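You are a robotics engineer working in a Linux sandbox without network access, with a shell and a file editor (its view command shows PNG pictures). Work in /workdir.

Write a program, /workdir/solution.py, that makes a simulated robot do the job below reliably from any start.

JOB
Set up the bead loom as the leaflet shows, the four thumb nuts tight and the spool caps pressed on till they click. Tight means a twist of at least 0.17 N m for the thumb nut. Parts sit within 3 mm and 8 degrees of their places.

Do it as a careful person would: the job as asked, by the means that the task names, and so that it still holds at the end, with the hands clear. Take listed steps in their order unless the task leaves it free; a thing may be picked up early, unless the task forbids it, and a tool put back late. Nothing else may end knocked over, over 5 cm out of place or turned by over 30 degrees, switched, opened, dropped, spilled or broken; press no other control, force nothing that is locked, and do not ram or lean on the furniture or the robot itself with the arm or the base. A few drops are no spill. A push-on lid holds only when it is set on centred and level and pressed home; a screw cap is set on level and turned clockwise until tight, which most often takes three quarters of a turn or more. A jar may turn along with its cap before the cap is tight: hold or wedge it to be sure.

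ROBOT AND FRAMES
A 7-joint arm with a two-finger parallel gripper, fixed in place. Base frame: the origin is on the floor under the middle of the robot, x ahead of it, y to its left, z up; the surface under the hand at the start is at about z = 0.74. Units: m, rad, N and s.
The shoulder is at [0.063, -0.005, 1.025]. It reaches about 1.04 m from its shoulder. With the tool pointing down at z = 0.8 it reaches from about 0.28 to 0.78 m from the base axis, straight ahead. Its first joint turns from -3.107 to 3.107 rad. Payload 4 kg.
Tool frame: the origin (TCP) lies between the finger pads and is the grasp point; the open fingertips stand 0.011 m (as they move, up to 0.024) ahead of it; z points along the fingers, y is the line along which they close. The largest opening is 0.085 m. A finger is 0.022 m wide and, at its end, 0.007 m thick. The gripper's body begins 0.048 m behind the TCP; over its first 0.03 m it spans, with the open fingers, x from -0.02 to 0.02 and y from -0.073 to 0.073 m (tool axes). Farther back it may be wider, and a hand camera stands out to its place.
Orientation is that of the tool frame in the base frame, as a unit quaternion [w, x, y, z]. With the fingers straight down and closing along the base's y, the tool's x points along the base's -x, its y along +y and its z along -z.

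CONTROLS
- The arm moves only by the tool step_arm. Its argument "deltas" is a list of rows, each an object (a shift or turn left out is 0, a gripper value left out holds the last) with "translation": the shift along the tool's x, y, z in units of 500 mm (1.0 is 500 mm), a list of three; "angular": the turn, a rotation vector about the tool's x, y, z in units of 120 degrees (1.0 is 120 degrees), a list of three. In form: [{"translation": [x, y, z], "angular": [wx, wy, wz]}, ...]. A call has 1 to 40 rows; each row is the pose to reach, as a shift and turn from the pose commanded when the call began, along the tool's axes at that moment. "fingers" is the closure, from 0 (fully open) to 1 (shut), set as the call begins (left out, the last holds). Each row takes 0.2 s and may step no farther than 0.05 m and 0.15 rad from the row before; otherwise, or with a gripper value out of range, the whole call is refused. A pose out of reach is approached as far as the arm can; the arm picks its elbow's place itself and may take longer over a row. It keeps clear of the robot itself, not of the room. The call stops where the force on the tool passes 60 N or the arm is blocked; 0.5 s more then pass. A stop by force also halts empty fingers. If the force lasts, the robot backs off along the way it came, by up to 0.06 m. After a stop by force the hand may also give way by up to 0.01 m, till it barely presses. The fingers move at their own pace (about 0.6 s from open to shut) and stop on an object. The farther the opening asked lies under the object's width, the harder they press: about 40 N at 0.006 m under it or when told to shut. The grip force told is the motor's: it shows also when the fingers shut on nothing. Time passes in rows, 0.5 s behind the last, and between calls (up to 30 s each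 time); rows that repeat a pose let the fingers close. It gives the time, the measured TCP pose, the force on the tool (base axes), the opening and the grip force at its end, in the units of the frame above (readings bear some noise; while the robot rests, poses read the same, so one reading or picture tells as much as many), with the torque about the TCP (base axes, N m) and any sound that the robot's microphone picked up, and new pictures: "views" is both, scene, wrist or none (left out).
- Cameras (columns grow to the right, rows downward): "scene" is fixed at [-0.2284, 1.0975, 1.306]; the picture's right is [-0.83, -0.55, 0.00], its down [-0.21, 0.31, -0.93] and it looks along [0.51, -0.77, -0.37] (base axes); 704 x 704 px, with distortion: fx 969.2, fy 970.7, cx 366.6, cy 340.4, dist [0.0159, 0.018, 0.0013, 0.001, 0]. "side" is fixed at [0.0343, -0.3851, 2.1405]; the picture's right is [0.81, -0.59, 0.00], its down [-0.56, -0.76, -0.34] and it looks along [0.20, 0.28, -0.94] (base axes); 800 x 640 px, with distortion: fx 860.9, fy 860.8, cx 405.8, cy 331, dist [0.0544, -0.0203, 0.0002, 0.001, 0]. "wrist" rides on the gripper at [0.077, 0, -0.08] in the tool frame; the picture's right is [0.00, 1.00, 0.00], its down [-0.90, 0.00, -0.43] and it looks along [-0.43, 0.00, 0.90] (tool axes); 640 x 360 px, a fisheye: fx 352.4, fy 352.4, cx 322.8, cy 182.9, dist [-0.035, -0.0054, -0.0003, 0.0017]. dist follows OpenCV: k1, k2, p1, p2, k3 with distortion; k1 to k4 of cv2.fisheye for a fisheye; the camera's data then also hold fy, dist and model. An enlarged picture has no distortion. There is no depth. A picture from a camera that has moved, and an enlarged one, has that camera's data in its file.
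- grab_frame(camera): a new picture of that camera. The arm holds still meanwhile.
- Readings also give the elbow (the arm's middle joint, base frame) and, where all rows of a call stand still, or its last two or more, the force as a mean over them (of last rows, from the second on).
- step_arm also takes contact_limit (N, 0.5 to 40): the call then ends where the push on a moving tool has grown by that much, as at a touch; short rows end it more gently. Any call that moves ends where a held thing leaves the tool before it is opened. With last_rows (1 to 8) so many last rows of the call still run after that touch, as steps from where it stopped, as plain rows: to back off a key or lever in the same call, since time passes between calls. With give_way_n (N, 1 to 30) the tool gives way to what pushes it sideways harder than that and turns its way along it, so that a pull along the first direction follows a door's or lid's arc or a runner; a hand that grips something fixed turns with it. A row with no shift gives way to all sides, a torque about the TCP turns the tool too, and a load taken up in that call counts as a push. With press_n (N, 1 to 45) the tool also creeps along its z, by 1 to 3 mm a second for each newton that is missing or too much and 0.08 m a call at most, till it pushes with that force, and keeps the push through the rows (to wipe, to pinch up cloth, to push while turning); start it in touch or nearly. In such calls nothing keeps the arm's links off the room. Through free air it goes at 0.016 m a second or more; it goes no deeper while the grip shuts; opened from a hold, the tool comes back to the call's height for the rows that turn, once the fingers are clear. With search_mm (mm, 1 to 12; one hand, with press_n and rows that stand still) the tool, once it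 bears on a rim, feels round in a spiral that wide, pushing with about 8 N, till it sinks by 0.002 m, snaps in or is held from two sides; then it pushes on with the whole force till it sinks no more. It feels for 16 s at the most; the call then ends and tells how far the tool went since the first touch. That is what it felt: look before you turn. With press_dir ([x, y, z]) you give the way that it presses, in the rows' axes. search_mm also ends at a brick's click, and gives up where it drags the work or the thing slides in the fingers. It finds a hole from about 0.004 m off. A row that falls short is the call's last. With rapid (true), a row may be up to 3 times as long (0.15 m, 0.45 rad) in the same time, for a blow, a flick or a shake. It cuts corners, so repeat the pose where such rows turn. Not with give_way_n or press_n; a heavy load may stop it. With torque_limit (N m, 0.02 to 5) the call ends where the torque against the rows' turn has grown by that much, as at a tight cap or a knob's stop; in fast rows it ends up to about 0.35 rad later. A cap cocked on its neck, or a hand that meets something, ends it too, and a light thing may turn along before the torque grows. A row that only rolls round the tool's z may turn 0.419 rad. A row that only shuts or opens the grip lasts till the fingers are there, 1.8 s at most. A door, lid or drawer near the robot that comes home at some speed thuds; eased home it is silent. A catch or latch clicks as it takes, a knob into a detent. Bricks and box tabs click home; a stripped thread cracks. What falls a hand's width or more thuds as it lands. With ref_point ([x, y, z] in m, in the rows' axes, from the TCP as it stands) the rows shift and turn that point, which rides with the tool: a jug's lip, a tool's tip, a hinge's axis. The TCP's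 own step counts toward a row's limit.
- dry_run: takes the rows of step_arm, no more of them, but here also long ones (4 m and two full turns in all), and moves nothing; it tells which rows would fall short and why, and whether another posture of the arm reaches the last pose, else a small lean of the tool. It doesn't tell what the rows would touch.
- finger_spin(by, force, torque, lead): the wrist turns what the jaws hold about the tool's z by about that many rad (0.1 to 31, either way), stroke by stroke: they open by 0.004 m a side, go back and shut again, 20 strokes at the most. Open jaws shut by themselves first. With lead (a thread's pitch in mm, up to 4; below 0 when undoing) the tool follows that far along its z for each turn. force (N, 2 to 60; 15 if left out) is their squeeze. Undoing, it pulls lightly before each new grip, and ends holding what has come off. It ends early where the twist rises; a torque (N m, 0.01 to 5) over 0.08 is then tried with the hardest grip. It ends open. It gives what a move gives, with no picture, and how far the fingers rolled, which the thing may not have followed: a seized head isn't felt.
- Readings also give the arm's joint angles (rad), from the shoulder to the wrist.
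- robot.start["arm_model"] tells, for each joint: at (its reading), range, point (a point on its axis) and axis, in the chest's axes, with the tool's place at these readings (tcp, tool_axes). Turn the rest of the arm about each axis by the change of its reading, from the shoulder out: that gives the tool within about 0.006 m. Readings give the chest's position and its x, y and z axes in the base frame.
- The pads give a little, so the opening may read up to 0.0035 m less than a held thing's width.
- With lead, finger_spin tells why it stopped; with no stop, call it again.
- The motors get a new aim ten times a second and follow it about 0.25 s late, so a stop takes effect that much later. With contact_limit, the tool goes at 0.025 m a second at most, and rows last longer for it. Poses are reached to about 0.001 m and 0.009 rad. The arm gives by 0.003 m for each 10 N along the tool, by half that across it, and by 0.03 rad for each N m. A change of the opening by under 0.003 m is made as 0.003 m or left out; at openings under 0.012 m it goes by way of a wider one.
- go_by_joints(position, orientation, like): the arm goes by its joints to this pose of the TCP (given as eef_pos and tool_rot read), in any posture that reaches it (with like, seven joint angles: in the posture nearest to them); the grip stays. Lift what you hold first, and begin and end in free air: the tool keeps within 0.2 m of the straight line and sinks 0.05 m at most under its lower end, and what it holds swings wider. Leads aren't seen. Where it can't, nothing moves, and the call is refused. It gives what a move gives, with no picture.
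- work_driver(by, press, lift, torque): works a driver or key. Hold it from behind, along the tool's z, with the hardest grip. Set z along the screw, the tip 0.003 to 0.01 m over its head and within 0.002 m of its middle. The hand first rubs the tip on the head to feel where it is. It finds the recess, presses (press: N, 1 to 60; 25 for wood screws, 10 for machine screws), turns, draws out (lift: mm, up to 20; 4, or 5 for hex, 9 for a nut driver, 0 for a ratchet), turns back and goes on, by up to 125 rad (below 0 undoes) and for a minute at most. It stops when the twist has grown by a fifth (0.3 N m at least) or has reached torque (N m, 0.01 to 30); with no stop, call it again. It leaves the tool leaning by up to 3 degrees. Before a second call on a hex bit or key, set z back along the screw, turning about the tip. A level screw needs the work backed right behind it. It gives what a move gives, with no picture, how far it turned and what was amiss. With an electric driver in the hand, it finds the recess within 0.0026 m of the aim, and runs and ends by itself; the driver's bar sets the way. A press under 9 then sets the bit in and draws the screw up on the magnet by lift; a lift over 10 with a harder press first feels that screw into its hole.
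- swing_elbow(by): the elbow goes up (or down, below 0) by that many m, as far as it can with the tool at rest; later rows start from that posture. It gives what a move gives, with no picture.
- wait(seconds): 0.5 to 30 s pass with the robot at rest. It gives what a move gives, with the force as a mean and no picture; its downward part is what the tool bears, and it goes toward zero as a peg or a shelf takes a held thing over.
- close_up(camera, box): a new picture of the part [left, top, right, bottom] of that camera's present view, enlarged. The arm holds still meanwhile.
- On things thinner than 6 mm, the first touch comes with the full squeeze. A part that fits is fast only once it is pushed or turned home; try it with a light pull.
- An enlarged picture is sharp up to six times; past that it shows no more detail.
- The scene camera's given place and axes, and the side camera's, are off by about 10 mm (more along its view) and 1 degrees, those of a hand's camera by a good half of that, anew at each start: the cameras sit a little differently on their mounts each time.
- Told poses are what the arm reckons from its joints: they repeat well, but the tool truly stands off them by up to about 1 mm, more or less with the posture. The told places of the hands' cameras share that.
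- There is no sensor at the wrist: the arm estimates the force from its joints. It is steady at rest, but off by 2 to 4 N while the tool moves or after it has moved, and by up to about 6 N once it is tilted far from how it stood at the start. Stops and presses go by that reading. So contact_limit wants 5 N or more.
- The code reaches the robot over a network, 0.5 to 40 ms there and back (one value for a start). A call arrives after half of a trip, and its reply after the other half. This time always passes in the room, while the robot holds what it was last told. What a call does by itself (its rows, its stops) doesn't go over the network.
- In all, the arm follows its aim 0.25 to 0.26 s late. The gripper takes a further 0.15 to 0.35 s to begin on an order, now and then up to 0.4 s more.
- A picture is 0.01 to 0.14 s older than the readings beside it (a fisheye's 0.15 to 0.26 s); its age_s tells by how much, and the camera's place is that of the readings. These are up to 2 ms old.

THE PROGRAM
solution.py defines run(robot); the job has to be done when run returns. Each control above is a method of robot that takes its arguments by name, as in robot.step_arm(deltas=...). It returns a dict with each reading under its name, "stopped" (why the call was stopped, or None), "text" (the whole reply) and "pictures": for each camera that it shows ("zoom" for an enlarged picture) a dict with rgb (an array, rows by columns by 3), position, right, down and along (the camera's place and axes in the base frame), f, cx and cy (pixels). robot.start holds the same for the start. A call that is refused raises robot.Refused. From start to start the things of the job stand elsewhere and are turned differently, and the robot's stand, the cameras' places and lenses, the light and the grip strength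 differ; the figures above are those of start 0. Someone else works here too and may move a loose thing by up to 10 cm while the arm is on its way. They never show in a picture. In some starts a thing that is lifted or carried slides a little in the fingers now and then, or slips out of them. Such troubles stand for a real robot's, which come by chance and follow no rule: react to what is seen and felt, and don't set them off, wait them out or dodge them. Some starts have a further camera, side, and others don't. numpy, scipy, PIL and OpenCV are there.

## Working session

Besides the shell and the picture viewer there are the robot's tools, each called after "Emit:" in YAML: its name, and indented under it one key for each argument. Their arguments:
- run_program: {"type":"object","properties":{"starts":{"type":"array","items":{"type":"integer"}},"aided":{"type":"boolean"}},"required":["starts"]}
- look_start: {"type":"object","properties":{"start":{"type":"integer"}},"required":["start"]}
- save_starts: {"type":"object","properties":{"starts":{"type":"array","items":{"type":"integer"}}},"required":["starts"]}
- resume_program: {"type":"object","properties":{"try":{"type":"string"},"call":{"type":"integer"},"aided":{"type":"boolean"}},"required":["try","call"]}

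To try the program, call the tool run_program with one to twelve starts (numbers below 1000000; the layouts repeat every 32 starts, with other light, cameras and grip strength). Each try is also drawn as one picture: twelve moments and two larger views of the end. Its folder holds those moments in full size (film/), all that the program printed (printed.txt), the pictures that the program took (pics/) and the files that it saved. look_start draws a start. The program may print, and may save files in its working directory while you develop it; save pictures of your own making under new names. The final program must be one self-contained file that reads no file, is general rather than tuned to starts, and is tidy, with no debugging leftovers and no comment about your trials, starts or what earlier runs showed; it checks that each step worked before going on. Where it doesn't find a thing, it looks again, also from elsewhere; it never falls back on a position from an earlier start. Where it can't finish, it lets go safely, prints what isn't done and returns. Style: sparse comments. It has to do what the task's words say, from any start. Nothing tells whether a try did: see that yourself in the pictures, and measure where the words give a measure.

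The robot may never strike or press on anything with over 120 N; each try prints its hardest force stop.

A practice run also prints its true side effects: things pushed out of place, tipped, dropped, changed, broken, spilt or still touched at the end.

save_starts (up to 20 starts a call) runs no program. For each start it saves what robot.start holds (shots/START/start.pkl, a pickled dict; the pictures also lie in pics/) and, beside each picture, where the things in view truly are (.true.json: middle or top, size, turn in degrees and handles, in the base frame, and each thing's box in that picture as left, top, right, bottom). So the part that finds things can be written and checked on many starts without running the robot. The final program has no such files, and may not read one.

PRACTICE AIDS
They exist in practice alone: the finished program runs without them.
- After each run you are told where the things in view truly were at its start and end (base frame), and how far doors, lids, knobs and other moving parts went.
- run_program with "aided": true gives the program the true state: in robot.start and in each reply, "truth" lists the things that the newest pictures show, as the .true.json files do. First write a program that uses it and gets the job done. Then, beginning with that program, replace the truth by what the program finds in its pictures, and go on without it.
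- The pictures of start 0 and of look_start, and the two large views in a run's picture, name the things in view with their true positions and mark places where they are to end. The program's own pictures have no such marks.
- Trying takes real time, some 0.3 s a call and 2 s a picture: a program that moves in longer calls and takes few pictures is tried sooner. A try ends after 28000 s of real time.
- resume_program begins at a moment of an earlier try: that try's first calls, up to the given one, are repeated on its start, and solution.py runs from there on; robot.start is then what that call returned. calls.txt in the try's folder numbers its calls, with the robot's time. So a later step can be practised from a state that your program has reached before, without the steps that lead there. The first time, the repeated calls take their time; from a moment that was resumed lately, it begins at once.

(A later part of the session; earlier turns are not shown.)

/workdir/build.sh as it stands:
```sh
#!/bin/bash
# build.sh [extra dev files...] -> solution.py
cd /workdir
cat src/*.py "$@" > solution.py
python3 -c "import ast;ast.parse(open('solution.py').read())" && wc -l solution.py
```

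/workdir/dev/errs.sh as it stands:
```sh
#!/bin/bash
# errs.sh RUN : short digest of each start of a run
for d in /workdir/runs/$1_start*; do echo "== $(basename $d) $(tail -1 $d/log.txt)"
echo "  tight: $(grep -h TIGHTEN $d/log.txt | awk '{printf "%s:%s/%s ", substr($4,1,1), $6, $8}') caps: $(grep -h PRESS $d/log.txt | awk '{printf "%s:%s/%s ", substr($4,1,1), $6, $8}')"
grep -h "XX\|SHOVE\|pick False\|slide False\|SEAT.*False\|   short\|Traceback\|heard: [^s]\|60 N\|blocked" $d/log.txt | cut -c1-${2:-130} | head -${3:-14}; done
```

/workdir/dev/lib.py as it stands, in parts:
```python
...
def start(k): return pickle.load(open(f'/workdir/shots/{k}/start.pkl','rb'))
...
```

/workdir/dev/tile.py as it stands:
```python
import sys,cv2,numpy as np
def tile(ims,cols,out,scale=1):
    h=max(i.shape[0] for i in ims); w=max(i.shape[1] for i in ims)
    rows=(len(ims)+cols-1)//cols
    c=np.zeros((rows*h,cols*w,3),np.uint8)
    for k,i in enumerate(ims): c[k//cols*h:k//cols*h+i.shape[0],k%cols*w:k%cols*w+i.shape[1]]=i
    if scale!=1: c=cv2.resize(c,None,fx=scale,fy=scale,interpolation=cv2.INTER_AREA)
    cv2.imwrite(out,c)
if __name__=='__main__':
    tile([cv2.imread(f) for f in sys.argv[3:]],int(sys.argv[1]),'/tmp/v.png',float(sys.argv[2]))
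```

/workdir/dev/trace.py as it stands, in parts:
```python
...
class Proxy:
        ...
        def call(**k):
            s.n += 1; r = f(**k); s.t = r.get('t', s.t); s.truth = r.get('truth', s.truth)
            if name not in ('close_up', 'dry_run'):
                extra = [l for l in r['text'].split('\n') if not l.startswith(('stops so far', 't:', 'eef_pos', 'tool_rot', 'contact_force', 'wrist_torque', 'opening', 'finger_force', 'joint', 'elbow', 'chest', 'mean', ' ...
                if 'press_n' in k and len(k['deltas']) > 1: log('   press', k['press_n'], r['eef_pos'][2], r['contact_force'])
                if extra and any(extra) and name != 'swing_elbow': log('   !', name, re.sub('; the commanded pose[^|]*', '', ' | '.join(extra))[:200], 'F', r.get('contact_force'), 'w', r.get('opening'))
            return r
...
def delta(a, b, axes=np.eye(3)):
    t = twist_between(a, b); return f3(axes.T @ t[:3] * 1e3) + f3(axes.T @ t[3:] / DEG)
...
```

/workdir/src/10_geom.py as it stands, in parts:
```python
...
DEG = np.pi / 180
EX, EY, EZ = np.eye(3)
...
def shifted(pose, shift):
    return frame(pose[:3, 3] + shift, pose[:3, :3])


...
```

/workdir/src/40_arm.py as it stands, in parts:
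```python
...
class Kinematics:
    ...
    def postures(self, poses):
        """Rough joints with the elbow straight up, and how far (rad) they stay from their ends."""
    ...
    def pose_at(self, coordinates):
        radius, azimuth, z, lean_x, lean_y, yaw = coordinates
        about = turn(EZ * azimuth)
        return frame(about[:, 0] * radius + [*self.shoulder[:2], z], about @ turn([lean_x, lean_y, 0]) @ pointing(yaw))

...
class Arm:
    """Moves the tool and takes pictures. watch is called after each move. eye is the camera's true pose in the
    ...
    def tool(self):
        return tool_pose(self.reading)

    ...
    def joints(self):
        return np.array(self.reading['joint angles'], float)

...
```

Emit:
run_program:
  starts: [38,39,40,41,42,43,44,45,46,47]

```text
start 38: the program ran to its end; ended at 2291 s after 1382 calls; force stops 0; side effects: none; picture: runs/039_start38/film.png
truly, at the start (base frame, m): loom bed middle [0.51, -0.061, 0.791], turned -30.0 degrees; loom cheek middle [0.385, 0.347, 0.779], turned -20.0 degrees; loom cheek middle [0.622, 0.293, 0.779], turned 89.0 degrees; loom cheek middle [0.368, 0.228, 0.779], turned -101.0 degrees; loom cheek middle [0.593, 0.203, 0.779], turned -63.0 degrees; warp roller middle [0.536, 0.238, 0.76], turned 10.0 degrees; spring bridge middle [0.647, -0.358, 0.757], turned 55.0 degrees; black thread spool middle [0.576, -0.472, 0.765], turned 94.0 degrees; teal seed bead tin middle [0.342, 0.168, 0.756], turned 90.0 degrees; warp roller middle [0.449, 0.252, 0.76], turned 179.0 degrees; spring bridge middle [0.561, -0.385, 0.757], turned -180.0 degrees; white thread spool middle [0.455, -0.521, 0.753], turned 0.0 degrees; red seed bead tin middle [0.391, 0.299,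 0.76], turned 89.0 degrees; thumb nut middle [0.484, -0.284, 0.757], turned 172.0 degrees; thumb nut middle [0.504, -0.357, 0.757], turned 90.0 degrees; thumb nut middle [0.504, -0.412, 0.757], turned 90.0 degrees
truly, at the end (base frame, m): loom bed middle [0.508, -0.057, 0.791], turned -31.0 degrees; loom cheek middle [0.591, -0.164, 0.789], turned -31.0 degrees; loom cheek middle [0.642, -0.078, 0.789], turned -31.0 degrees; loom cheek middle [0.427, 0.049, 0.789], turned 149.0 degrees; loom cheek middle [0.376, -0.036, 0.789], turned 149.0 degrees; warp roller middle [0.627, -0.127, 0.807], turned -31.0 degrees; spring bridge middle [0.608, -0.116, 0.827], turned 149.0 degrees; black thread spool middle [0.499, -0.003, 0.78], turned 138.0 degrees; teal seed bead tin middle [0.46, -0.07, 0.77], turned 54.0 degrees; warp roller middle [0.391, 0.014, 0.807], turned 149.0 degrees; spring bridge middle [0.41, 0.002, 0.827], turned -31.0 degrees; white thread spool middle [0.561, -0.04, 0.78], turned 154.0 degrees; red seed bead tin middle [0.522, -0.106, 0.77], turned 43.0 degrees; thumb nut middle [0.384, -0.042, 0.839], turned -161.0 degrees; thumb nut middle [0.435, 0.044, 0.839], turned 120.0 degrees; thumb nut middle [0.582, -0.159, 0.839], turned 105.0 degrees
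The loom is set up.

start 39: the program ran to its end; ended at 2203 s after 1636 calls; force stops 0; side effects: none; picture: runs/039_start39/film.png
truly, at the start (base frame, m): loom bed middle [0.508, 0.076, 0.791], turned 41.0 degrees; loom cheek middle [0.572, 0.45, 0.779], turned 16.0 degrees; loom cheek middle [0.728, 0.451, 0.77], turned 13.0 degrees; loom cheek middle [0.557, 0.345, 0.779], turned 90.0 degrees; loom cheek middle [0.68, 0.291, 0.748], turned -90.0 degrees; warp roller middle [0.497, 0.39, 0.76], turned -180.0 degrees; spring bridge middle [0.639, -0.263, 0.757], turned 33.0 degrees; black thread spool middle [0.316, -0.24, 0.753], turned -84.0 degrees; teal seed bead tin middle [0.357, 0.379, 0.76], turned -160.0 degrees; warp roller middle [0.443, 0.39, 0.76], turned -180.0 degrees; spring bridge middle [0.561, -0.235, 0.757], turned -180.0 degrees; white thread spool middle [0.393, -0.15, 0.765], turned 114.0 degrees; red seed bead tin middle [0.391, 0.477, 0.76], turned -81.0 degrees; thumb nut middle [0.483, -0.159, 0.757], turned 139.0 degrees; thumb nut middle [0.504, -0.207, 0.757], turned 90.0 degrees; thumb nut middle [0.544, -0.134, 0.757], turned 5.0 degrees
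truly, at the end (base frame, m): loom bed middle [0.508, 0.076, 0.791], turned 41.0 degrees; loom cheek middle [0.635, 0.12, 0.789], turned 41.0 degrees; loom cheek middle [0.446, -0.043, 0.789], turned -139.0 degrees; loom cheek middle [0.57, 0.195, 0.789], turned 41.0 degrees; loom cheek middle [0.381, 0.033, 0.789], turned -140.0 degrees; warp roller middle [0.612, 0.166, 0.807], turned 41.0 degrees; spring bridge middle [0.421, 0.002, 0.827], turned 41.0 degrees; black thread spool middle [0.454, 0.085, 0.78], turned 113.0 degrees; teal seed bead tin middle [0.504, 0.026, 0.77], turned 152.0 degrees; warp roller middle [0.404, -0.012, 0.807], turned 40.0 degrees; spring bridge middle [0.596, 0.151, 0.827], turned -140.0 degrees; white thread spool middle [0.508, 0.132, 0.78], turned 155.0 degrees; red seed bead tin middle [0.559, 0.072, 0.77], turned -126.0 degrees; thumb nut middle [0.453, -0.037, 0.839], turned 153.0 degrees; thumb nut middle [0.628, 0.113, 0.839], turned 112.0 degrees; thumb nut middle [0.388, 0.039, 0.839], turned 23.0 degrees
Looking again: the cheek slipped out of the fingers.
The loom is set up.

start 40: the program ran to its end; ended at 2266 s after 1363 calls; force stops 0; side effects: none; picture: runs/039_start40/film.png
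truly, at the start (base frame, m): loom bed middle [0.482, -0.006, 0.791], turned -91.0 degrees; loom cheek middle [0.504, 0.376, 0.779], turned -60.0 degrees; loom cheek middle [0.677, 0.326, 0.77], turned 85.0 degrees; loom cheek middle [0.366, 0.166, 0.753], turned -142.0 degrees; loom cheek middle [0.718, 0.226, 0.77], turned -129.0 degrees; warp roller middle [0.453, 0.305, 0.76], turned -179.0 degrees; spring bridge middle [0.584, -0.348, 0.757], turned 15.0 degrees; black thread spool middle [0.377, -0.345, 0.765], turned 17.0 degrees; teal seed bead tin middle [0.295, 0.221, 0.756], turned -66.0 degrees; warp roller middle [0.399, 0.304, 0.76], turned -179.0 degrees; spring bridge middle [0.513, -0.371, 0.757], turned -178.0 degrees; white thread spool middle [0.379, -0.198, 0.753], turned -176.0 degrees; red seed bead tin middle [0.32, 0.366, 0.76], turned -165.0 degrees; thumb nut middle [0.442, -0.233, 0.757], turned 45.0 degrees; thumb nut middle [0.454, -0.307, 0.757], turned 90.0 degrees; thumb nut middle [0.427, -0.359, 0.757], turned -90.0 degrees
truly, at the end (base frame, m): loom bed middle [0.481, -0.004, 0.791], turned -91.0 degrees; loom cheek middle [0.433, 0.122, 0.789], turned 89.0 degrees; loom cheek middle [0.429, -0.128, 0.789], turned -91.0 degrees; loom cheek middle [0.533, 0.12, 0.789], turned 89.0 degrees; loom cheek middle [0.529, -0.13, 0.789], turned -91.0 degrees; warp roller middle [0.483, 0.133, 0.807], turned 89.0 degrees; spring bridge middle [0.484, 0.111, 0.827], turned 89.0 degrees; black thread spool middle [0.524, 0.031, 0.78], turned 106.0 degrees; teal seed bead tin middle [0.445, 0.033, 0.77], turned 160.0 degrees; warp roller middle [0.479, -0.141, 0.807], turned 89.0 degrees; spring bridge middle [0.479, -0.12, 0.827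], turned -91.0 degrees; white thread spool middle [0.522, -0.041, 0.78], turned 9.0 degrees; red seed bead tin middle [0.445, -0.039, 0.77], turned 93.0 degrees; thumb nut middle [0.529, -0.12, 0.839], turned 62.0 degrees; thumb nut middle [0.533, 0.11, 0.839], turned 128.0 degrees; thumb nut middle [0.429, -0.118, 0.839], turned -60.0 degrees
The loom is set up.

start 41: the program ran to its end; ended at 2589 s after 2064 calls; force stops 0; side effects: thread spool on the floor; picture: runs/039_start41/film.png
truly, at the start (base frame, m): loom bed middle [0.508, 0.088, 0.791], turned 102.0 degrees; loom cheek middle [0.519, 0.502, 0.77], turned 6.0 degrees; loom cheek middle [0.583, 0.444, 0.779], turned -138.0 degrees; loom cheek middle [0.451, 0.477, 0.779], turned -176.0 degrees; loom cheek middle [0.632, 0.375, 0.779], turned 34.0 degrees; warp roller middle [0.497, 0.39, 0.76], turned -180.0 degrees; spring bridge middle [0.636, -0.301, 0.757], turned -50.0 degrees; black thread spool middle [0.361, -0.321, 0.765], turned 163.0 degrees; teal seed bead tin middle [0.366, 0.389, 0.76], turned -103.0 degrees; warp roller middle [0.443, 0.39, 0.76], turned -180.0 degrees; spring bridge middle [0.561, -0.235, 0.757], turned -180.0 degrees; white thread spool middle [0.318, -0.16, 0.753], turned -90.0 degrees; red seed bead tin middle [0.336, 0.28, 0.755], turned 129.0 degrees; thumb nut middle [0.498, -0.25, 0.757], turned 97.0 degrees; thumb nut middle [0.547, -0.138, 0.757], turned 9.0 degrees; thumb nut middle [0.458, -0.196, 0.757], turned 4.0 degrees
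truly, at the end (base frame, m): loom bed middle [0.506, 0.092, 0.791], turned 102.0 degrees; loom cheek middle [0.581, -0.02, 0.789], turned -79.0 degrees; loom cheek middle [0.432, 0.204, 0.789], turned 102.0 degrees; loom cheek middle [0.53, 0.224, 0.789], turned 102.0 degrees; loom cheek middle [0.483, -0.041, 0.789], turned -78.0 degrees; warp roller middle [0.534, -0.042, 0.807], turned 102.0 degrees; spring bridge middle [0.53, -0.022, 0.827], turned -79.0 degrees; black thread spool middle [0.473, 0.047, 0.78], turned 179.0 degrees; teal seed bead tin middle [0.366, 0.389, 0.76], turned -103.0 degrees; warp roller middle [0.478, 0.226, 0.807], turned 102.0 degrees; spring bridge middle [0.482, 0.204, 0.827], turned -79.0 degrees; white thread spool middle [0.222, -0.456, 0.013], turned -92.0 degrees; red seed bead tin middle [0.336, 0.28, 0.755], turned 129.0 degrees; thumb nut middle [0.434, 0.194, 0.839], turned 140.0 degrees; thumb nut middle [0.532, 0.214, 0.839], turned 38.0 degrees; thumb nut middle [0.578, -0.011, 0.839], turned 32.0 degrees
Looking again: the thumb nut slipped out of the fingers.
Looking again: the white spool slipped out of the fingers.
Looking again: no white spool is in sight.
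Looking again: no white spool is in sight.
Looking again: no white spool is in sight.
Looking again: no white spool is in sight.
Looking again: no white spool is in sight.
Looking again: no white spool is in sight.
Looking again: no white spool is in sight.
Looking again: no white spool is in sight.
Looking again: no white spool is in sight.
Looking again: no white spool is in sight.
Looking again: no white spool is in sight.
Looking again: no white spool is in sight.
Looking again: no white spool is in sight.
Looking again: no white spool is in sight.
Not done: 1 x white spool, 2 x spool cap, 1 x teal tin, 1 x red tin.

start 42: the program ran to its end; ended at 2410 s after 1432 calls; force stops 0; side effects: none; picture: runs/039_start42/film.png
truly, at the start (base frame, m): loom bed middle [0.54, -0.02, 0.791], turned -90.0 degrees; loom cheek middle [0.594, 0.359, 0.779], turned -121.0 degrees; loom cheek middle [0.647, 0.118, 0.77], turned 105.0 degrees; loom cheek middle [0.557, 0.245, 0.779], turned 90.0 degrees; loom cheek middle [0.692, 0.269, 0.748], turned -144.0 degrees; warp roller middle [0.497, 0.29, 0.76], turned -180.0 degrees; spring bridge middle [0.615, -0.335, 0.757], turned -180.0 degrees; black thread spool middle [0.45, -0.355, 0.765], turned -120.0 degrees; teal seed bead tin middle [0.34, 0.177, 0.756], turned -168.0 degrees; warp roller middle [0.443, 0.29, 0.76], turned -180.0 degrees; spring bridge middle [0.561, -0.335, 0.757], turned -180.0 degrees; white thread spool middle [0.638, -0.436, 0.765], turned 148.0 degrees; red seed bead tin middle [0.351, 0.38, 0.76], turned -31.0 degrees; thumb nut middle [0.504, -0.252, 0.757], turned 90.0 degrees; thumb nut middle [0.488, -0.297, 0.757], turned -60.0 degrees; thumb nut middle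 [0.512, -0.352, 0.757], turned -25.0 degrees
truly, at the end (base frame, m): loom bed middle [0.539, -0.019, 0.791], turned -90.0 degrees; loom cheek middle [0.588, -0.144, 0.789], turned -90.0 degrees; loom cheek middle [0.49, 0.105, 0.789], turned 90.0 degrees; loom cheek middle [0.488, -0.144, 0.789], turned -90.0 degrees; loom cheek middle [0.589, 0.105, 0.789], turned 90.0 degrees; warp roller middle [0.539, -0.155, 0.807], turned 90.0 degrees; spring bridge middle [0.541, 0.095, 0.827], turned -91.0 degrees; black thread spool middle [0.582, 0.016, 0.78], turned -119.0 degrees; teal seed bead tin middle [0.504, 0.017, 0.77], turned 102.0 degrees; warp roller middle [0.541, 0.118, 0.807], turned 90.0 degrees; spring bridge middle [0.538, -0.135, 0.827], turned -91.0 degrees; white thread spool middle [0.581, -0.056, 0.78], turned -138.0 degrees; red seed bead tin middle [0.504, -0.056, 0.77], turned -130.0 degrees; thumb nut middle [0.489, -0.134, 0.839], turned 85.0 degrees; thumb nut middle [0.589, -0.135, 0.839], turned -42.0 degrees; thumb nut middle [0.59, 0.095, 0.839], turned 21.0 degrees
The loom is set up.

start 43: the program did not end by itself; ended at 56 s after 60 calls; force stops 0; side effects: none; picture: runs/039_start43/film.png
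truly, at the start (base frame, m): loom bed middle [0.57, 0.028, 0.791], turned -91.0 degrees; loom cheek middle [0.553, 0.399, 0.779], turned 8.0 degrees; loom cheek middle [0.613, 0.375, 0.779], turned 88.0 degrees; loom cheek middle [0.638, 0.454, 0.77], turned -172.0 degrees; loom cheek middle [0.692, 0.292, 0.77], turned 98.0 degrees; warp roller middle [0.494, 0.334, 0.76], turned 178.0 degrees; spring bridge middle [0.616, -0.279, 0.757], turned -177.0 degrees; black thread spool middle [0.621, -0.377, 0.765], turned 111.0 degrees; teal seed bead tin middle [0.34, 0.303, 0.758], turned -34.0 degrees; warp roller middle [0.44, 0.336, 0.76], turned 178.0 degrees; spring bridge middle [0.562, -0.282, 0.757], turned -177.0 degrees; white thread spool middle [0.391, -0.159, 0.753], turned 1.0 degrees; red seed bead tin middle [0.335, 0.413, 0.756], turned 110.0 degrees; thumb nut middle [0.462, -0.28, 0.757], turned 104.0 degrees; thumb nut middle [0.509, -0.248, 0.757], turned -56.0 degrees; thumb nut middle [0.507, -0.312, 0.757], turned 93.0 degrees
truly, at the end (base frame, m): loom bed middle [0.57, 0.028, 0.791], turned -91.0 degrees; loom cheek middle [0.553, 0.399, 0.779], turned 8.0 degrees; loom cheek middle [0.613, 0.375, 0.779], turned 88.0 degrees; loom cheek middle [0.638, 0.454, 0.77], turned -172.0 degrees; loom cheek middle [0.692, 0.292, 0.77], turned 98.0 degrees; warp roller middle [0.494, 0.334, 0.76], turned 178.0 degrees; spring bridge middle [0.616, -0.279, 0.757], turned -177.0 degrees; black thread spool middle [0.621, -0.377, 0.765], turned 111.0 degrees; teal seed bead tin middle [0.34, 0.303, 0.758], turned -34.0 degrees; warp roller middle [0.44, 0.336, 0.76], turned 178.0 degrees; spring bridge middle [0.562, -0.282, 0.757], turned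 -177.0 degrees; white thread spool middle [0.391, -0.159, 0.753], turned 1.0 degrees; red seed bead tin middle [0.335, 0.413, 0.756], turned 110.0 degrees; thumb nut middle [0.462, -0.28, 0.757], turned 104.0 degrees; thumb nut middle [0.509, -0.248, 0.757], turned -56.0 degrees; thumb nut middle [0.507, -0.312, 0.757], turned 93.0 degrees

start 44: the program ran to its end; ended at 2641 s after 1527 calls; force stops 0; side effects: none; picture: runs/039_start44/film.png
truly, at the start (base frame, m): loom bed middle [0.503, 0.008, 0.791], turned 174.0 degrees; loom cheek middle [0.557, 0.425, 0.779], turned 100.0 degrees; loom cheek middle [0.749, 0.369, 0.77], turned -22.0 degrees; loom cheek middle [0.39, 0.2, 0.748], turned 23.0 degrees; loom cheek middle [0.645, 0.249, 0.779], turned 94.0 degrees; warp roller middle [0.498, 0.368, 0.76], turned 174.0 degrees; spring bridge middle [0.639, -0.348, 0.757], turned -29.0 degrees; black thread spool middle [0.314, -0.373, 0.753], turned 92.0 degrees; teal seed bead tin middle [0.36, 0.369, 0.76], turned 76.0 degrees; warp roller middle [0.443, 0.34, 0.76], turned -180.0 degrees; spring bridge middle [0.561, -0.285, 0.757], turned -180.0 degrees; white thread spool middle [0.322, -0.224, 0.753], turned -93.0 degrees; red seed bead tin middle [0.377, 0.437, 0.76], turned -173.0 degrees; thumb nut middle [0.471, -0.194, 0.757], turned 111.0 degrees; thumb nut middle [0.552, -0.188, 0.757], turned 28.0 degrees; thumb nut middle [0.511, -0.279, 0.757], turned 171.0 degrees
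truly, at the end (base frame, m): loom bed middle [0.502, 0.01, 0.791], turned 174.0 degrees; loom cheek middle [0.621, -0.053, 0.789], turned -6.0 degrees; loom cheek middle [0.383, 0.072, 0.789], turned 174.0 degrees; loom cheek middle [0.373, -0.026, 0.789], turned 174.0 degrees; loom cheek middle [0.632, 0.046, 0.789], turned -6.0 degrees; warp roller middle [0.638, -0.003, 0.807], turned -6.0 degrees; spring bridge middle [0.617, -0.003, 0.827], turned 174.0 degrees; black thread spool middle [0.533, -0.036, 0.78], turned -159.0 degrees; teal seed bead tin middle [0.542, 0.042, 0.77], turned 26.0 degrees; warp roller middle [0.366, 0.023, 0.807], turned 174.0 degrees; spring bridge middle [0.388, 0.022, 0.827], turned -6.0 degrees; white thread spool middle [0.462, -0.028, 0.78], turned -73.0 degrees; red seed bead tin middle [0.47, 0.05, 0.77], turned 145.0 degrees; thumb nut middle [0.622, 0.047, 0.839], turned 139.0 degrees; thumb nut middle [0.393, 0.072, 0.839], turned 53.0 degrees; thumb nut middle [0.611, -0.052, 0.839], turned -175.0 degrees
Looking again: the roller slipped out of the fingers.
Looking again: the thumb nut is not where it was.
The loom is set up.

start 45: the program ran to its end; ended at 2371 s after 1415 calls; force stops 0; side effects: none; picture: runs/039_start45/film.png
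truly, at the start (base frame, m): loom bed middle [0.531, 0.047, 0.791], turned 166.0 degrees; loom cheek middle [0.609, 0.375, 0.779], turned -127.0 degrees; loom cheek middle [0.803, 0.37, 0.77], turned 124.0 degrees; loom cheek middle [0.51, 0.476, 0.748], turned 4.0 degrees; loom cheek middle [0.734, 0.291, 0.748], turned 123.0 degrees; warp roller middle [0.541, 0.345, 0.76], turned -179.0 degrees; spring bridge middle [0.665, -0.285, 0.757], turned -180.0 degrees; black thread spool middle [0.446, -0.287, 0.765], turned -61.0 degrees; teal seed bead tin middle [0.388, 0.331, 0.758], turned 17.0 degrees; warp roller middle [0.494, 0.274, 0.76], turned -13.0 degrees; spring bridge middle [0.602, -0.325, 0.757], turned -178.0 degrees; white thread spool middle [0.491, -0.182, 0.765], turned 146.0 degrees; red seed bead tin middle [0.391, 0.229, 0.756], turned 160.0 degrees; thumb nut middle [0.538, -0.324, 0.757], turned 29.0 degrees; thumb nut middle [0.554, -0.258, 0.757], turned 90.0 degrees; thumb nut middle [0.608, -0.158, 0.748], turned -178.0 degrees
truly, at the end (base frame, m): loom bed middle [0.529, 0.049, 0.791], turned 165.0 degrees; loom cheek middle [0.396, 0.033, 0.789], turned 165.0 degrees; loom cheek middle [0.421, 0.13, 0.789], turned 165.0 degrees; loom cheek middle [0.637, -0.032, 0.789], turned -15.0 degrees; loom cheek middle [0.662, 0.065, 0.789], turned -15.0 degrees; warp roller middle [0.662, 0.014, 0.807], turned 165.0 degrees; spring bridge middle [0.641, 0.02, 0.827], turned -15.0 degrees; black thread spool middle [0.553, -0.001, 0.78], turned -26.0 degrees; teal seed bead tin middle [0.574, 0.075, 0.77], turned -155.0 degrees; warp roller middle [0.397, 0.085, 0.807], turned -15.0 degrees; spring bridge middle [0.418, 0.079, 0.827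], turned -15.0 degrees; white thread spool middle [0.484, 0.018, 0.78], turned 167.0 degrees; red seed bead tin middle [0.504, 0.093, 0.77], turned -87.0 degrees; thumb nut middle [0.653, 0.068, 0.839], turned 53.0 degrees; thumb nut middle [0.405, 0.031, 0.839], turned 112.0 degrees; thumb nut middle [0.627, -0.029, 0.839], turned -120.0 degrees
The loom is set up.

start 46: the program ran to its end; ended at 2174 s after 1594 calls; force stops 0; side effects: none; picture: runs/039_start46/film.png
truly, at the start (base frame, m): loom bed middle [0.463, 0.082, 0.791], turned -138.0 degrees; loom cheek middle [0.528, 0.464, 0.779], turned 110.0 degrees; loom cheek middle [0.644, 0.42, 0.748], turned -90.0 degrees; loom cheek middle [0.507, 0.341, 0.779], turned 90.0 degrees; loom cheek middle [0.697, 0.364, 0.77], turned 77.0 degrees; warp roller middle [0.447, 0.386, 0.76], turned -180.0 degrees; spring bridge middle [0.598, -0.257, 0.757], turned 84.0 degrees; black thread spool middle [0.318, -0.33, 0.765], turned 145.0 degrees; teal seed bead tin middle [0.335, 0.398, 0.76], turned -81.0 degrees; warp roller middle [0.393, 0.386, 0.76], turned -180.0 degrees; spring bridge middle [0.511, -0.235, 0.757], turned -180.0 degrees; white thread spool middle [0.354, -0.131, 0.765], turned 29.0 degrees; red seed bead tin middle [0.349, 0.497, 0.756], turned -119.0 degrees; thumb nut middle [0.454, -0.152, 0.757], turned 90.0 degrees; thumb nut middle [0.507, -0.131, 0.757], turned 143.0 degrees; thumb nut middle [0.454, -0.262, 0.757], turned 90.0 degrees
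truly, at the end (base frame, m): loom bed middle [0.462, 0.082, 0.791], turned -138.0 degrees; loom cheek middle [0.588, 0.127, 0.789], turned 41.0 degrees; loom cheek middle [0.336, 0.036, 0.789], turned -138.0 degrees; loom cheek middle [0.522, 0.202, 0.789], turned 42.0 degrees; loom cheek middle [0.401, -0.039, 0.789], turned -138.0 degrees; warp roller middle [0.563, 0.173, 0.807], turned 41.0 degrees; spring bridge middle [0.376, 0.005, 0.827], turned 41.0 degrees; black thread spool middle [0.516, 0.074, 0.78], turned -149.0 degrees; teal seed bead tin middle [0.465, 0.132, 0.77], turned -113.0 degrees; warp roller middle [0.36, -0.009, 0.807], turned 42.0 degrees; spring bridge middle [0.548, 0.158, 0.827], turned -139.0 degrees; white thread spool middle [0.463, 0.026, 0.78], turned 53.0 degrees; red seed bead tin middle [0.412, 0.084, 0.77], turned 164.0 degrees; thumb nut middle [0.581, 0.121, 0.839], turned 105.0 degrees; thumb nut middle [0.342, 0.043, 0.839], turned 167.0 degrees; thumb nut middle [0.409, -0.032, 0.839], turned 116.0 degrees
Looking again: the cheek slipped out of the fingers.
Looking again: the roller slipped out of the fingers.
Looking again: the thumb nut slipped out of the fingers.
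The loom is set up.

start 47: the program ran to its end; ended at 603 s after 371 calls; force stops 0; side effects: none; picture: runs/039_start47/film.png
truly, at the start (base frame, m): loom bed middle [0.564, -0.022, 0.791], turned 88.0 degrees; loom cheek middle [0.399, 0.265, 0.779], turned 77.0 degrees; loom cheek middle [0.684, 0.332, 0.779], turned -35.0 degrees; loom cheek middle [0.439, 0.179, 0.77], turned 170.0 degrees; loom cheek middle [0.784, 0.243, 0.77], turned -4.0 degrees; warp roller middle [0.586, 0.234, 0.76], turned -154.0 degrees; spring bridge middle [0.695, -0.417, 0.757], turned 76.0 degrees; black thread spool middle [0.481, -0.415, 0.765], turned -88.0 degrees; teal seed bead tin middle [0.493, 0.407, 0.757], turned 174.0 degrees; warp roller middle [0.488, 0.296, 0.76], turned 179.0 degrees; spring bridge middle [0.611, -0.335, 0.757], turned -180.0 degrees; white thread spool middle [0.449, -0.231, 0.765], turned -73.0 degrees; red seed bead tin middle [0.565, 0.404, 0.757], turned -3.0 degrees; thumb nut middle [0.542, -0.231, 0.757], turned -1.0 degrees; thumb nut middle [0.554, -0.307, 0.757], turned 90.0 degrees; thumb nut middle [0.503, -0.352, 0.757], turned -171.0 degrees
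truly, at the end (base frame, m): loom bed middle [0.564, -0.022, 0.791], turned 88.0 degrees; loom cheek middle [0.51, -0.145, 0.789], turned -92.0 degrees; loom cheek middle [0.684, 0.332, 0.779], turned -35.0 degrees; loom cheek middle [0.619, 0.101, 0.789], turned 88.0 degrees; loom cheek middle [0.784, 0.243, 0.77], turned -4.0 degrees; warp roller middle [0.585, 0.233, 0.76], turned -154.0 degrees; spring bridge middle [0.695, -0.417, 0.757], turned 76.0 degrees; black thread spool middle [0.481, -0.415, 0.765], turned -88.0 degrees; teal seed bead tin middle [0.493, 0.407, 0.757], turned 174.0 degrees; warp roller middle [0.488, 0.296, 0.76], turned 179.0 degrees; spring bridge middle [0.611, -0.335, 0.757], turned -180.0 degrees; white thread spool middle [0.449, -0.231, 0.765], turned -73.0 degrees; red seed bead tin middle [0.565, 0.404, 0.757], turned -3.0 degrees; thumb nut middle [0.542, -0.231, 0.757], turned -1.0 degrees; thumb nut middle [0.554, -0.307, 0.757], turned 90.0 degrees; thumb nut middle [0.503, -0.352, 0.757], turned -171.0 degrees
Looking again: no free way.
Looking again: no free way.
Looking again: no free way.
Looking again: no free way.
Looking again: no free way.
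Looking again: no free way.
Looking again: no free way.
Looking again: no free way.
Looking again: no free way.
Looking again: no free way.
Looking again: no free way.
Looking again: no free way.
Looking again: no free way.
Looking again: no free way.
Looking again: no free way.
Looking again: no free way.
Looking again: no free way.
Looking again: no free way.
Looking again: no free way.
Looking again: no free way.
Looking again: no free way.
Looking again: no free way.
Looking again: no free way.
Looking again: no free way.
Looking again: no free way.
Looking again: no free way.
Looking again: no free way.
Looking again: no free way.
Looking again: no free way.
Looking again: no free way.
Not done: 2 x cheek, 2 x roller, 2 x bridge, 4 x thumb nut, 1 x black spool, 1 x white spool, 2 x spool cap, 1 x teal tin, 1 x red tin.
```

```bash
cd /workdir; head -8 /tmp/mon.txt; tail -3 /tmp/mon.txt; cat runs/039_start43/printed.txt | tail -5; dmesg 2>/dev/null | tail -3; dev/errs.sh 039 150 7
```

```text
bash: line 365: setsid: command not found
bash: line 365: setsid: command not found
== 039_start38 1382 2291 cpu 121
  tight: T:0.397/0.2 T:0.320/-0.2 T:0.295/-0.6 T:0.370/0.2  caps: T:1/-0.1 T:2/-0.2 
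3 4    short (137.7 -179.4 -0.2)(0.3 -0.1 10.5) (3.1 -0.7 1.6 1.2 0.7 1.8 1.6)
6 5    short (-6.0 -64.8 -0.2)(0.4 -0.2 30.3) (3.1 -0.7 1.6 1.2 0.7 1.8 1.6)
37 30    short (59.2 -87.8 0.4)(-0.0 -0.1 -12.0) (3.1 -0.9 1.6 1.0 0.9 1.9 -2.1)
== 039_start39 1636 2203 cpu 152
  tight: T:0.369/0.5 F:0.200/0.6 T:0.446/0.8 F:0.191/1.1 T:0.413/1.0 T:0.379/0.6  caps: T:1/-0.4 T:2/0.7 
101 152    ! step_arm heard: thud | stopped in row 9: the held thing left the tool F [-0.5, -1.0, 0.2] w 0.0092
101 152 XX follow Trouble('the cheek slipped out of the fingers')
== 039_start40 1363 2266 cpu 110
  tight: T:0.363/0.4 T:0.322/0.9 T:0.263/0.5 T:0.320/0.5  caps: T:1/-0.0 T:2/0.2 
== 039_start41 2064 2589 cpu 367
  tight: T:0.257/0.4 T:0.326/0.5 T:0.328/0.8 T:0.353/0.6  caps: 
488 682 XX follow Trouble('the thumb nut slipped out of the fingers')
1160 1567    ! step_arm heard: thud | stopped in row 18: the held thing left the tool F [-2.2, 0.1, 0.9] w 0.0192
1160 1567 XX follow Trouble('the white spool slipped out of the fingers')
1161 1568    ! step_arm heard: thud, thud F [-1.4, -0.6, 0.8] w 0.0192
1221 1625 XX advance Trouble('no white spool is in sight')
1281 1693 XX advance Trouble('no white spool is in sight')
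1341 1763 XX advance Trouble('no white spool is in sight')
== 039_start42 1432 2410 cpu 113
  tight: T:0.312/-0.1 T:0.355/-0.1 T:0.334/0.2 T:0.300/-0.3  caps: T:1/-0.2 T:2/0.4 
289 550 pick False lean 0 fit w 29.5/18.0 F 0.0 q3 0.50
== 039_start43 60 56 survey n 18 fix (3.1 2.2 1.9)(0.2 0.5 -0.1) bed (569.7 27.3 740.0)
  tight:  caps: 
== 039_start44 1527 2641 cpu 180
  tight: T:0.262/0.2 T:0.328/0.3 T:0.361/-0.0 T:0.420/0.4  caps: T:1/-0.4 T:2/0.0 
255 494    ! step_arm heard: thud | stopped in row 7: the held thing left the tool F [0.5, -1.8, -1.2] w 0.0107
255 494 XX follow Trouble('the roller slipped out of the fingers')
602 1076 XX inspect Trouble('the thumb nut is not where it was')
== 039_start45 1415 2371 cpu 136
  tight: T:0.307/0.6 T:0.313/0.8 T:0.369/0.2 T:0.328/-0.0  caps: T:1/-0.2 T:2/-0.0 
802 1382    short (1.9 -0.4 5.8)(-0.0 -0.3 0.0) (-0.1 0.8 -0.0 1.3 0.0 1.0 -0.1)
== 039_start46 1594 2174 cpu 179
  tight: T:0.264/0.4 T:0.237/1.6 T:0.359/0.1 T:0.315/0.3  caps: T:1/-0.3 T:2/-1.7 
100 155 XX follow Trouble('the cheek slipped out of the fingers')
347 550 XX follow Trouble('the roller slipped out of the fingers')
507 760 pick False lean 1 fit w 38.0/25.8 F 0.1 q3 0.11
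717 1033    ! step_arm heard: thud | stopped in row 9: the held thing left the tool F [-2.3, -1.4, -0.4] w 0.0188
717 1033 XX follow Trouble('the thumb nut slipped out of the fingers')
== 039_start47 371 603 cpu 104
  tight:  caps: 
3 4    short (131.9 -177.3 0.7)(0.5 -0.5 10.4) (3.1 -0.7 1.7 1.2 0.7 1.7 1.7)
6 5    short (-10.8 -60.9 1.0)(0.5 -0.6 29.2) (3.1 -0.8 1.6 1.2 0.8 1.8 1.6)
37 29    short (55.3 -83.3 -0.8)(0.6 0.2 -11.2) (3.1 -0.8 1.7 1.0 0.8 1.8 -2.1)
251 421 XX pick Trouble('no free way')
255 429 XX survey Trouble('no free way')
259 435 XX survey Trouble('no free way')
263 442 XX survey Trouble('no free way')
```

```bash
cd /workdir && awk '($1>=1135 && $1<=1165)' runs/039_start41/log.txt | cut -c1-170; echo; awk '($1>=200 && $1<=260)' runs/039_start47/log.txt | cut -c1-170; cat dev/lib.py | head -40; python3 - <<'EOF'
import pickle,glob
for k in range(32):
    s=pickle.load(open(f'/workdir/shots/{k}/start.pkl','rb'))
    print(k, [round(x,1) for x in s['joint angles']], s['eef_pos'], end=' | ' if k%2==0 else '\n')
EOF
```

```text
1141 1534 held (-0.2 -0.0 0.0)(-0.0 -0.1 0.0) sup 0.86
1141 1534 slide True off (-0.2 0.1 0.5)(0.3 -0.2 0.2) F (-2.0 0.6 1.7)
1147 1541 confirm black spool sup 0.81 col 0.06
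1147 1541 bed (0.0 0.2 -0.4)(-0.0 -0.0 0.0) sup 0.88
1147 1541 inspect black spool (473.0 47.1 780.8) tilt 0 moved (0.6 -0.4 0.8) sup 0.81 SEAT (-0.5 -0.3 0.7) True
1147 1541 -- done black spool 12
1147 1541 -- done black spool 13
1151 1549 inspect white spool (317.9 -159.5 753.4) tilt 90 moved (0.1 0.6 0.0) sup 0.80 
1157 1561 pick True lean 45 down w 25.6/26.5 F 21.3 q3 0.21
1159 1562 held (0.2 0.0 -0.3)(0.0 0.2 0.0) sup 0.82
1160 1567    ! step_arm heard: thud | stopped in row 18: the held thing left the tool F [-2.2, 0.1, 0.9] w 0.0192
1160 1567 XX follow Trouble('the white spool slipped out of the fingers')
1161 1568    ! step_arm heard: thud, thud F [-1.4, -0.6, 0.8] w 0.0192

250 418 inspect cheek (683.4 332.2 779.7) tilt 0 moved (-0.5 -0.5 0.7) sup 0.84 
251 421 XX pick Trouble('no free way')
255 429 XX survey Trouble('no free way')
259 435 XX survey Trouble('no free way')
import sys,glob,pickle,os
sys.path.insert(0,'/workdir/dev')
exec(compile(''.join(open(f).read() for f in sorted(glob.glob('/workdir/src/*.py'))),'src','exec'))
from tile import tile
def start(k): return pickle.load(open(f'/workdir/shots/{k}/start.pkl','rb'))
def draw(view,shape,pose,im=None,col=(0,255,0),others=(),reach=.5):
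    im=view.rgb[...,::-1].copy() if im is None else im
    m=match_edges(view,shape,pose,reach*MM,others)
    if m is None: return im
    for p,n,c,o in zip(m['pixels'],m['normals'],m['clear'],m['offsets']):
        t=n[::-1]*[1,-1]*1.5
        good=c>.5 and abs(o)<max(.35*MM,m['pixel'])
        cv2.line(im,tuple(((p-t)*16).astype(int).tolist()),tuple(((p+t)*16).astype(int).tolist()),col if good else (0,0,255),1,cv2.LINE_AA,4)
    return im
class Rig:
    def __init__(s): s.fix=np.eye(4); s.mount=np.eye(4)
    @property
    def eye(s): return s.mount@s.fix
def survey(k):
    f=sorted(glob.glob(f'/workdir/runs/*_start{k}/survey.pkl'))[-1]
    d=pickle.load(open(f,'rb')); rig=Rig(); views=[]
    for s in d['shots']:
        v=View(dict(s['pic'],rgb=cv2.imdecode(s['png'],1)),rig); v.tag=s['tag']; v.truth=s['truth']; v.hand=hand_shape(s['opening']); v.told_tool=s['tool']; views.append(v)
    m=np.mean([inv(v.told_tool)@v.told for v in views],0); u,_,w=np.linalg.svd(m[:3,:3]); rig.mount=frame(m[:3,3],u@w)
    return rig,views,d['start']
def ortho(views,z=.745,res=.001,x0=.15,x1=1.05,y0=-.7,y1=.7):
    X,Y=np.meshgrid(np.arange(x1,x0,-res),np.arange(y1,y0,-res),indexing='ij'); P=np.stack([X,Y,0*X+z],-1)
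    best=np.full(X.shape,9.); out=np.zeros(X.shape+(3,),np.uint8)
    for v in views:
        px=v.project(P); ok=v.inside(px,2)
        ok[ok]=~v.hidden(P[ok],[])
        d=norm(P[...,:2]-v.pose[:2,3]); ok&=d<best; best[ok]=d[ok]; out[ok]=sample(v.rgb,px[ok])
    return out
def calibrated(k):
    rig,views,st=survey(k); rig.fix,P=pickle.load(open('/workdir/dev/cal.pkl','rb'))[k]
    return rig,views,st,P
def kind_of(n): return next(k for k in KINDS if all(w in n.split() for w in k.name.split()))
def load_scene(k):
    rig,views,st=survey(k); d=pickle.load(open(f'/workdir/dev/scene{k}.pkl','rb')); rig.fix=d['fix']
    S=Scene(views[:2]); S.__dict__.update(d['scene']); S.mats=[(mat_shape(w),p) for w,p in d['mats']]
0 [0.5, 0.3, -0.2, 1.6, 0.1, 1.2, 2.4] [0.375, 0.2665, 1.0115] | 1 [-0.5, 0.5, -1.1, 1.4, 0.5, 1.5, 2.5] [0.4948, 0.0771, 1.0615]
2 [0.4, 0.3, -0.4, 1.4, 0.1, 1.5, 2.4] [0.387, 0.2482, 1.0886] | 3 [1.2, 0.3, 0.0, 1.4, -0.0, 1.5, 1.9] [0.2162, 0.4058, 1.0858]
4 [0.9, 0.2, -0.1, 1.6, 0.0, 1.3, 2.2] [0.2989, 0.3279, 1.0517] | 5 [1.2, 0.3, 0.0, 1.4, -0.0, 1.5, 1.9] [0.2132, 0.4074, 1.0907]
6 [-0.7, 0.4, -1.4, 1.6, 0.4, 1.5, 2.5] [0.4173, 0.0865, 1.0861] | 7 [0.8, 0.2, -0.1, 1.5, 0.0, 1.4, 2.3] [0.3429, 0.2926, 1.0648]
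8 [0.0, 0.6, -0.7, 1.4, 0.3, 1.3, 2.4] [0.504, 0.202, 0.9933] | 9 [0.4, 0.5, -0.3, 1.3, 0.1, 1.4, 2.5] [0.4711, 0.2637, 1.0359]
10 [0.7, 0.4, -0.1, 1.5, 0.1, 1.2, 2.3] [0.3865, 0.3181, 0.9965] | 11 [0.8, 0.3, -0.0, 1.6, 0.0, 1.2, 2.3] [0.3401, 0.3099, 0.9995]
12 [0.0, 0.3, -0.7, 1.6, 0.2, 1.3, 2.4] [0.414, 0.2002, 1.0352] | 13 [0.7, 0.6, 1.4, 1.7, -0.7, 1.4, -2.3] [0.4785, -0.0808, 0.9971]
14 [-0.5, 0.5, -1.1, 1.5, 0.5, 1.4, 2.5] [0.4835, 0.0788, 1.0346] | 15 [0.2, 0.5, 0.8, 1.4, -0.4, 1.3, -2.5] [0.5261, -0.1354, 0.9923]
16 [0.8, 0.3, -0.1, 1.5, 0.0, 1.3, 2.3] [0.3463, 0.3199, 1.0461] | 17 [-0.2, 0.5, 0.6, 1.4, -0.3, 1.3, -2.4] [0.479, -0.2562, 1.0115]
18 [-0.2, 0.3, -0.8, 1.6, 0.2, 1.3, 2.6] [0.4429, 0.1261, 1.017] | 19 [1.0, 0.3, -0.0, 1.4, 0.0, 1.4, 2.1] [0.2701, 0.3718, 1.0726]
20 [0.9, 0.3, -0.0, 1.4, 0.0, 1.4, 2.3] [0.3305, 0.3191, 1.079] | 21 [0.8, 0.3, -0.1, 1.6, 0.0, 1.3, 2.3] [0.3278, 0.3065, 1.0399]
22 [0.1, 0.3, 0.6, 1.4, -0.2, 1.5, -2.6] [0.4634, -0.1523, 1.0821] | 23 [-0.5, 0.6, -0.9, 1.4, 0.5, 1.4, 2.7] [0.5431, 0.0307, 1.0062]
24 [0.5, 0.3, -0.2, 1.7, 0.1, 1.2, 2.4] [0.374, 0.2676, 0.999] | 25 [-0.8, 0.7, -1.6, 1.5, 0.7, 1.7, 2.4] [0.4595, 0.0106, 1.0796]
26 [0.7, 0.7, 1.4, 1.6, -0.7, 1.5, -2.4] [0.4959, -0.0355, 1.0048] | 27 [1.0, 0.3, -0.0, 1.5, 0.0, 1.4, 2.1] [0.2646, 0.3763, 1.0565]
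28 [-0.5, 0.4, -1.1, 1.6, 0.4, 1.4, 2.5] [0.446, 0.1138, 1.0478] | 29 [-0.7, 0.6, -1.2, 1.6, 0.6, 1.3, 2.7] [0.5046, -0.0223, 0.9893]
30 [-0.4, 0.6, -1.0, 1.4, 0.5, 1.4, 2.6] [0.5376, 0.0795, 1.0135] | 31 [1.3, 0.3, 0.0, 1.5, -0.0, 1.3, 1.9] [0.1794, 0.4234, 1.0453]
```

Emit:
save_starts:
  starts: [38,47,43,48,49,50,51,52,53,54,55,56,57,58,59,60,61,62,63,70]

```text
shots/38: start.pkl, pics/000_scene.true.json, pics/000_wrist.true.json, pics/000_side.true.json
shots/47: start.pkl, pics/000_scene.true.json, pics/000_wrist.true.json, pics/000_side.true.json
shots/43: start.pkl, pics/000_scene.true.json, pics/000_wrist.true.json, pics/000_side.true.json
shots/48: start.pkl, pics/000_scene.true.json, pics/000_wrist.true.json, pics/000_side.true.json
shots/49: start.pkl, pics/000_scene.true.json, pics/000_wrist.true.json, pics/000_side.true.json
shots/50: start.pkl, pics/000_scene.true.json, pics/000_wrist.true.json, pics/000_side.true.json
shots/51: start.pkl, pics/000_scene.true.json, pics/000_wrist.true.json, pics/000_side.true.json
shots/52: start.pkl, pics/000_scene.true.json, pics/000_wrist.true.json, pics/000_side.true.json
shots/53: start.pkl, pics/000_scene.true.json, pics/000_wrist.true.json, pics/000_side.true.json
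shots/54: start.pkl, pics/000_scene.true.json, pics/000_wrist.true.json, pics/000_side.true.json
shots/55: start.pkl, pics/000_scene.true.json, pics/000_wrist.true.json, pics/000_side.true.json
shots/56: start.pkl, pics/000_scene.true.json, pics/000_wrist.true.json, pics/000_side.true.json
shots/57: start.pkl, pics/000_scene.true.json, pics/000_wrist.true.json, pics/000_side.true.json
shots/58: start.pkl, pics/000_scene.true.json, pics/000_wrist.true.json, pics/000_side.true.json
shots/59: start.pkl, pics/000_scene.true.json, pics/000_wrist.true.json, pics/000_side.true.json
shots/60: start.pkl, pics/000_scene.true.json, pics/000_wrist.true.json, pics/000_side.true.json
shots/61: start.pkl, pics/000_scene.true.json, pics/000_wrist.true.json, pics/000_side.true.json
shots/62: start.pkl, pics/000_scene.true.json, pics/000_wrist.true.json, pics/000_side.true.json
shots/63: start.pkl, pics/000_scene.true.json, pics/000_wrist.true.json, pics/000_side.true.json
shots/70: start.pkl, pics/000_scene.true.json, pics/000_wrist.true.json, pics/000_side.true.json
```

```bash
cd /workdir && python3 - <<'EOF'
import pickle,glob
for k in [38, 47, 43, 48, 49, 50, 51, 52, 53, 54, 55, 56, 57, 58, 59, 60, 61, 62, 63, 70]:
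    s=pickle.load(open(f'/workdir/shots/{k}/start.pkl','rb'))
    print(k, [round(x,1) for x in s['joint angles']], [round(x,2) for x in s['eef_pos']], [round(x,2) for x in s['elbow']], s['chest position'][2])
print(s['arm_model']['range'])
EOF
head -8 runs/039_start47/calls.txt; awk '$1<=70' runs/039_start38/log.txt | cut -c1-200
```

```text
38 [2.1, -0.8, 1.4, 1.6, 0.8, 1.7, 2.5] [0.46, -0.05, 1.07] [0.22, -0.24, 1.33] 1.0248
47 [2.1, -0.7, 1.4, 1.6, 0.7, 1.6, 2.4] [0.45, -0.02, 1.06] [0.21, -0.23, 1.34] 1.0246
43 [1.0, 0.2, -0.0, 1.6, 0.0, 1.4, 2.1] [0.25, 0.34, 1.06] [0.1, 0.07, 1.44] 1.0249
48 [-0.5, 0.2, 0.2, 1.5, -0.1, 1.4, -2.4] [0.37, -0.27, 1.06] [0.15, -0.06, 1.43] 1.0247
49 [-0.1, 0.5, 0.6, 1.4, -0.3, 1.4, -2.4] [0.49, -0.24, 1.02] [0.26, -0.03, 1.39] 1.0247
50 [-0.1, 0.5, 0.6, 1.4, -0.3, 1.3, -2.4] [0.5, -0.21, 1.0] [0.26, -0.02, 1.39] 1.0246
51 [-0.3, 0.3, -0.9, 1.7, 0.2, 1.2, 2.5] [0.41, 0.13, 1.02] [0.17, -0.05, 1.43] 1.0249
52 [0.3, 0.4, 0.8, 1.6, -0.3, 1.3, -2.6] [0.48, -0.11, 1.02] [0.21, 0.04, 1.42] 1.0247
53 [-0.5, 0.6, -1.1, 1.4, 0.5, 1.5, 2.6] [0.51, 0.05, 1.06] [0.25, -0.12, 1.38] 1.0247
54 [-0.5, 0.6, -0.9, 1.4, 0.5, 1.4, 2.7] [0.54, 0.03, 1.01] [0.27, -0.11, 1.37] 1.0248
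55 [-0.3, 0.4, -0.8, 1.7, 0.3, 1.2, 2.5] [0.46, 0.12, 0.99] [0.23, -0.06, 1.41] 1.0248
56 [-0.7, 0.4, 0.1, 1.5, -0.0, 1.3, -2.4] [0.39, -0.31, 1.02] [0.17, -0.1, 1.42] 1.0246
57 [-0.6, 0.3, 0.2, 1.7, -0.0, 1.2, -2.4] [0.36, -0.27, 1.0] [0.15, -0.07, 1.43] 1.0249
58 [-0.2, 0.6, -0.9, 1.4, 0.5, 1.3, 2.5] [0.53, 0.13, 0.99] [0.3, -0.07, 1.36] 1.0247
59 [0.4, 0.4, 0.9, 1.5, -0.3, 1.3, -2.6] [0.5, -0.08, 1.02] [0.23, 0.06, 1.41] 1.0249
60 [-0.2, 0.2, 0.5, 1.5, -0.1, 1.5, -2.5] [0.41, -0.22, 1.09] [0.16, -0.02, 1.43] 1.0247
61 [-0.0, 0.2, 0.5, 1.5, -0.1, 1.4, -2.6] [0.43, -0.16, 1.08] [0.16, -0.01, 1.43] 1.0247
62 [0.7, 0.3, -0.1, 1.5, 0.0, 1.3, 2.4] [0.36, 0.29, 1.05] [0.15, 0.07, 1.43] 1.0249
63 [0.3, 0.3, 0.6, 1.5, -0.2, 1.4, -2.7] [0.48, -0.09, 1.06] [0.19, 0.03, 1.42] 1.025
70 [0.7, 0.3, -0.1, 1.7, 0.0, 1.2, 2.3] [0.33, 0.28, 1.0] [0.14, 0.06, 1.43] 1.0248
[[-3.05433, 3.05433], [-2.19911, 2.19911], [-3.05433, 3.05433], [0.03491, 2.53073], [-3.05433, 3.05433], [-2.04204, 2.04204], [-3.05433, 3.05433]]
1 1.2 s step_arm
2 1.9 s step_arm
3 4.3 s step_arm
4 4.3 s close_up
5 4.4 s close_up
6 5.1 s step_arm
7 5.2 s close_up
8 5.2 s close_up
3 4    ! step_arm out of reach, approached as far as the arm can: row 9 (row 9: joint 1 at its end (1 is at the shoulder); short by 0.011 m and 0.017 rad) F [-0.1, 0.7, 0.6] w 0.0853
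3 4    short (137.7 -179.4 -0.2)(0.3 -0.1 10.5) (3.1 -0.7 1.6 1.2 0.7 1.8 1.6)
6 5    ! step_arm out of reach, approached as far as the arm can: row 1 (row 1: joint 1 at its end (1 is at the shoulder); short by 0.016 m and 0.122 rad) F [0.4, 0.7, 0.4] w 0.0853
6 5    short (-6.0 -64.8 -0.2)(0.4 -0.2 30.3) (3.1 -0.7 1.6 1.2 0.7 1.8 1.6)
37 30    ! step_arm out of reach, approached as far as the arm can: row 3 (row 3: joint 1 at its end (1 is at the shoulder); short by 0.032 m and 0.07 rad) F [0.7, -0.6, 0.8] w 0.0853
37 30    short (59.2 -87.8 0.4)(-0.0 -0.1 -12.0) (3.1 -0.9 1.6 1.0 0.9 1.9 -2.1)
60 55 survey n 18 fix (4.5 5.0 -9.1)(0.3 -0.2 0.0) bed (508.9 -60.1 740.6)
64 61 inspect cheek (621.4 292.7 778.6) tilt 0 moved (-0.3 -0.2 -0.3) sup 0.85 
70 73 pick True lean 0 fit w 15.9/16.0 F 15.0 q3 -0.02
```

```bash
cd /workdir && cat > /tmp/x.py <<'EOF'

def experiment(robot):
    arm = Arm(robot, lambda: None)
    print(arm.joints.round(2))
    for goal in (shifted(arm.tool, (1.1 - arm.tool[2, 3]) * EZ), arm.kinematics.pose_at([0.52, 62 * DEG, 1.10, 0, 0, 90 * DEG]), arm.kinematics.pose_at([0.52, -62 * DEG, 1.10, 0, 0, -90 * DEG])):
        like = arm.kinematics.postures(goal)[0]
        x, y, z, w = Rotation.from_matrix(goal[:3, :3]).as_quat()
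        try:
            r = arm.call('go_by_joints', position=goal[:3, 3].tolist(), orientation=[w, x, y, z], like=like.tolist())
            print('t', r['t'], 'like', like.round(2), 'got', arm.joints.round(2), delta(goal, arm.tool), r['text'].split('\n')[-1][:150])
        except robot.Refused as e:
            print('refused', e)
    import resource; print(resource.getrusage(resource.RUSAGE_SELF).ru_maxrss)
EOF
./build.sh dev/trace.py /tmp/x.py
```

```text
2364 solution.py
```

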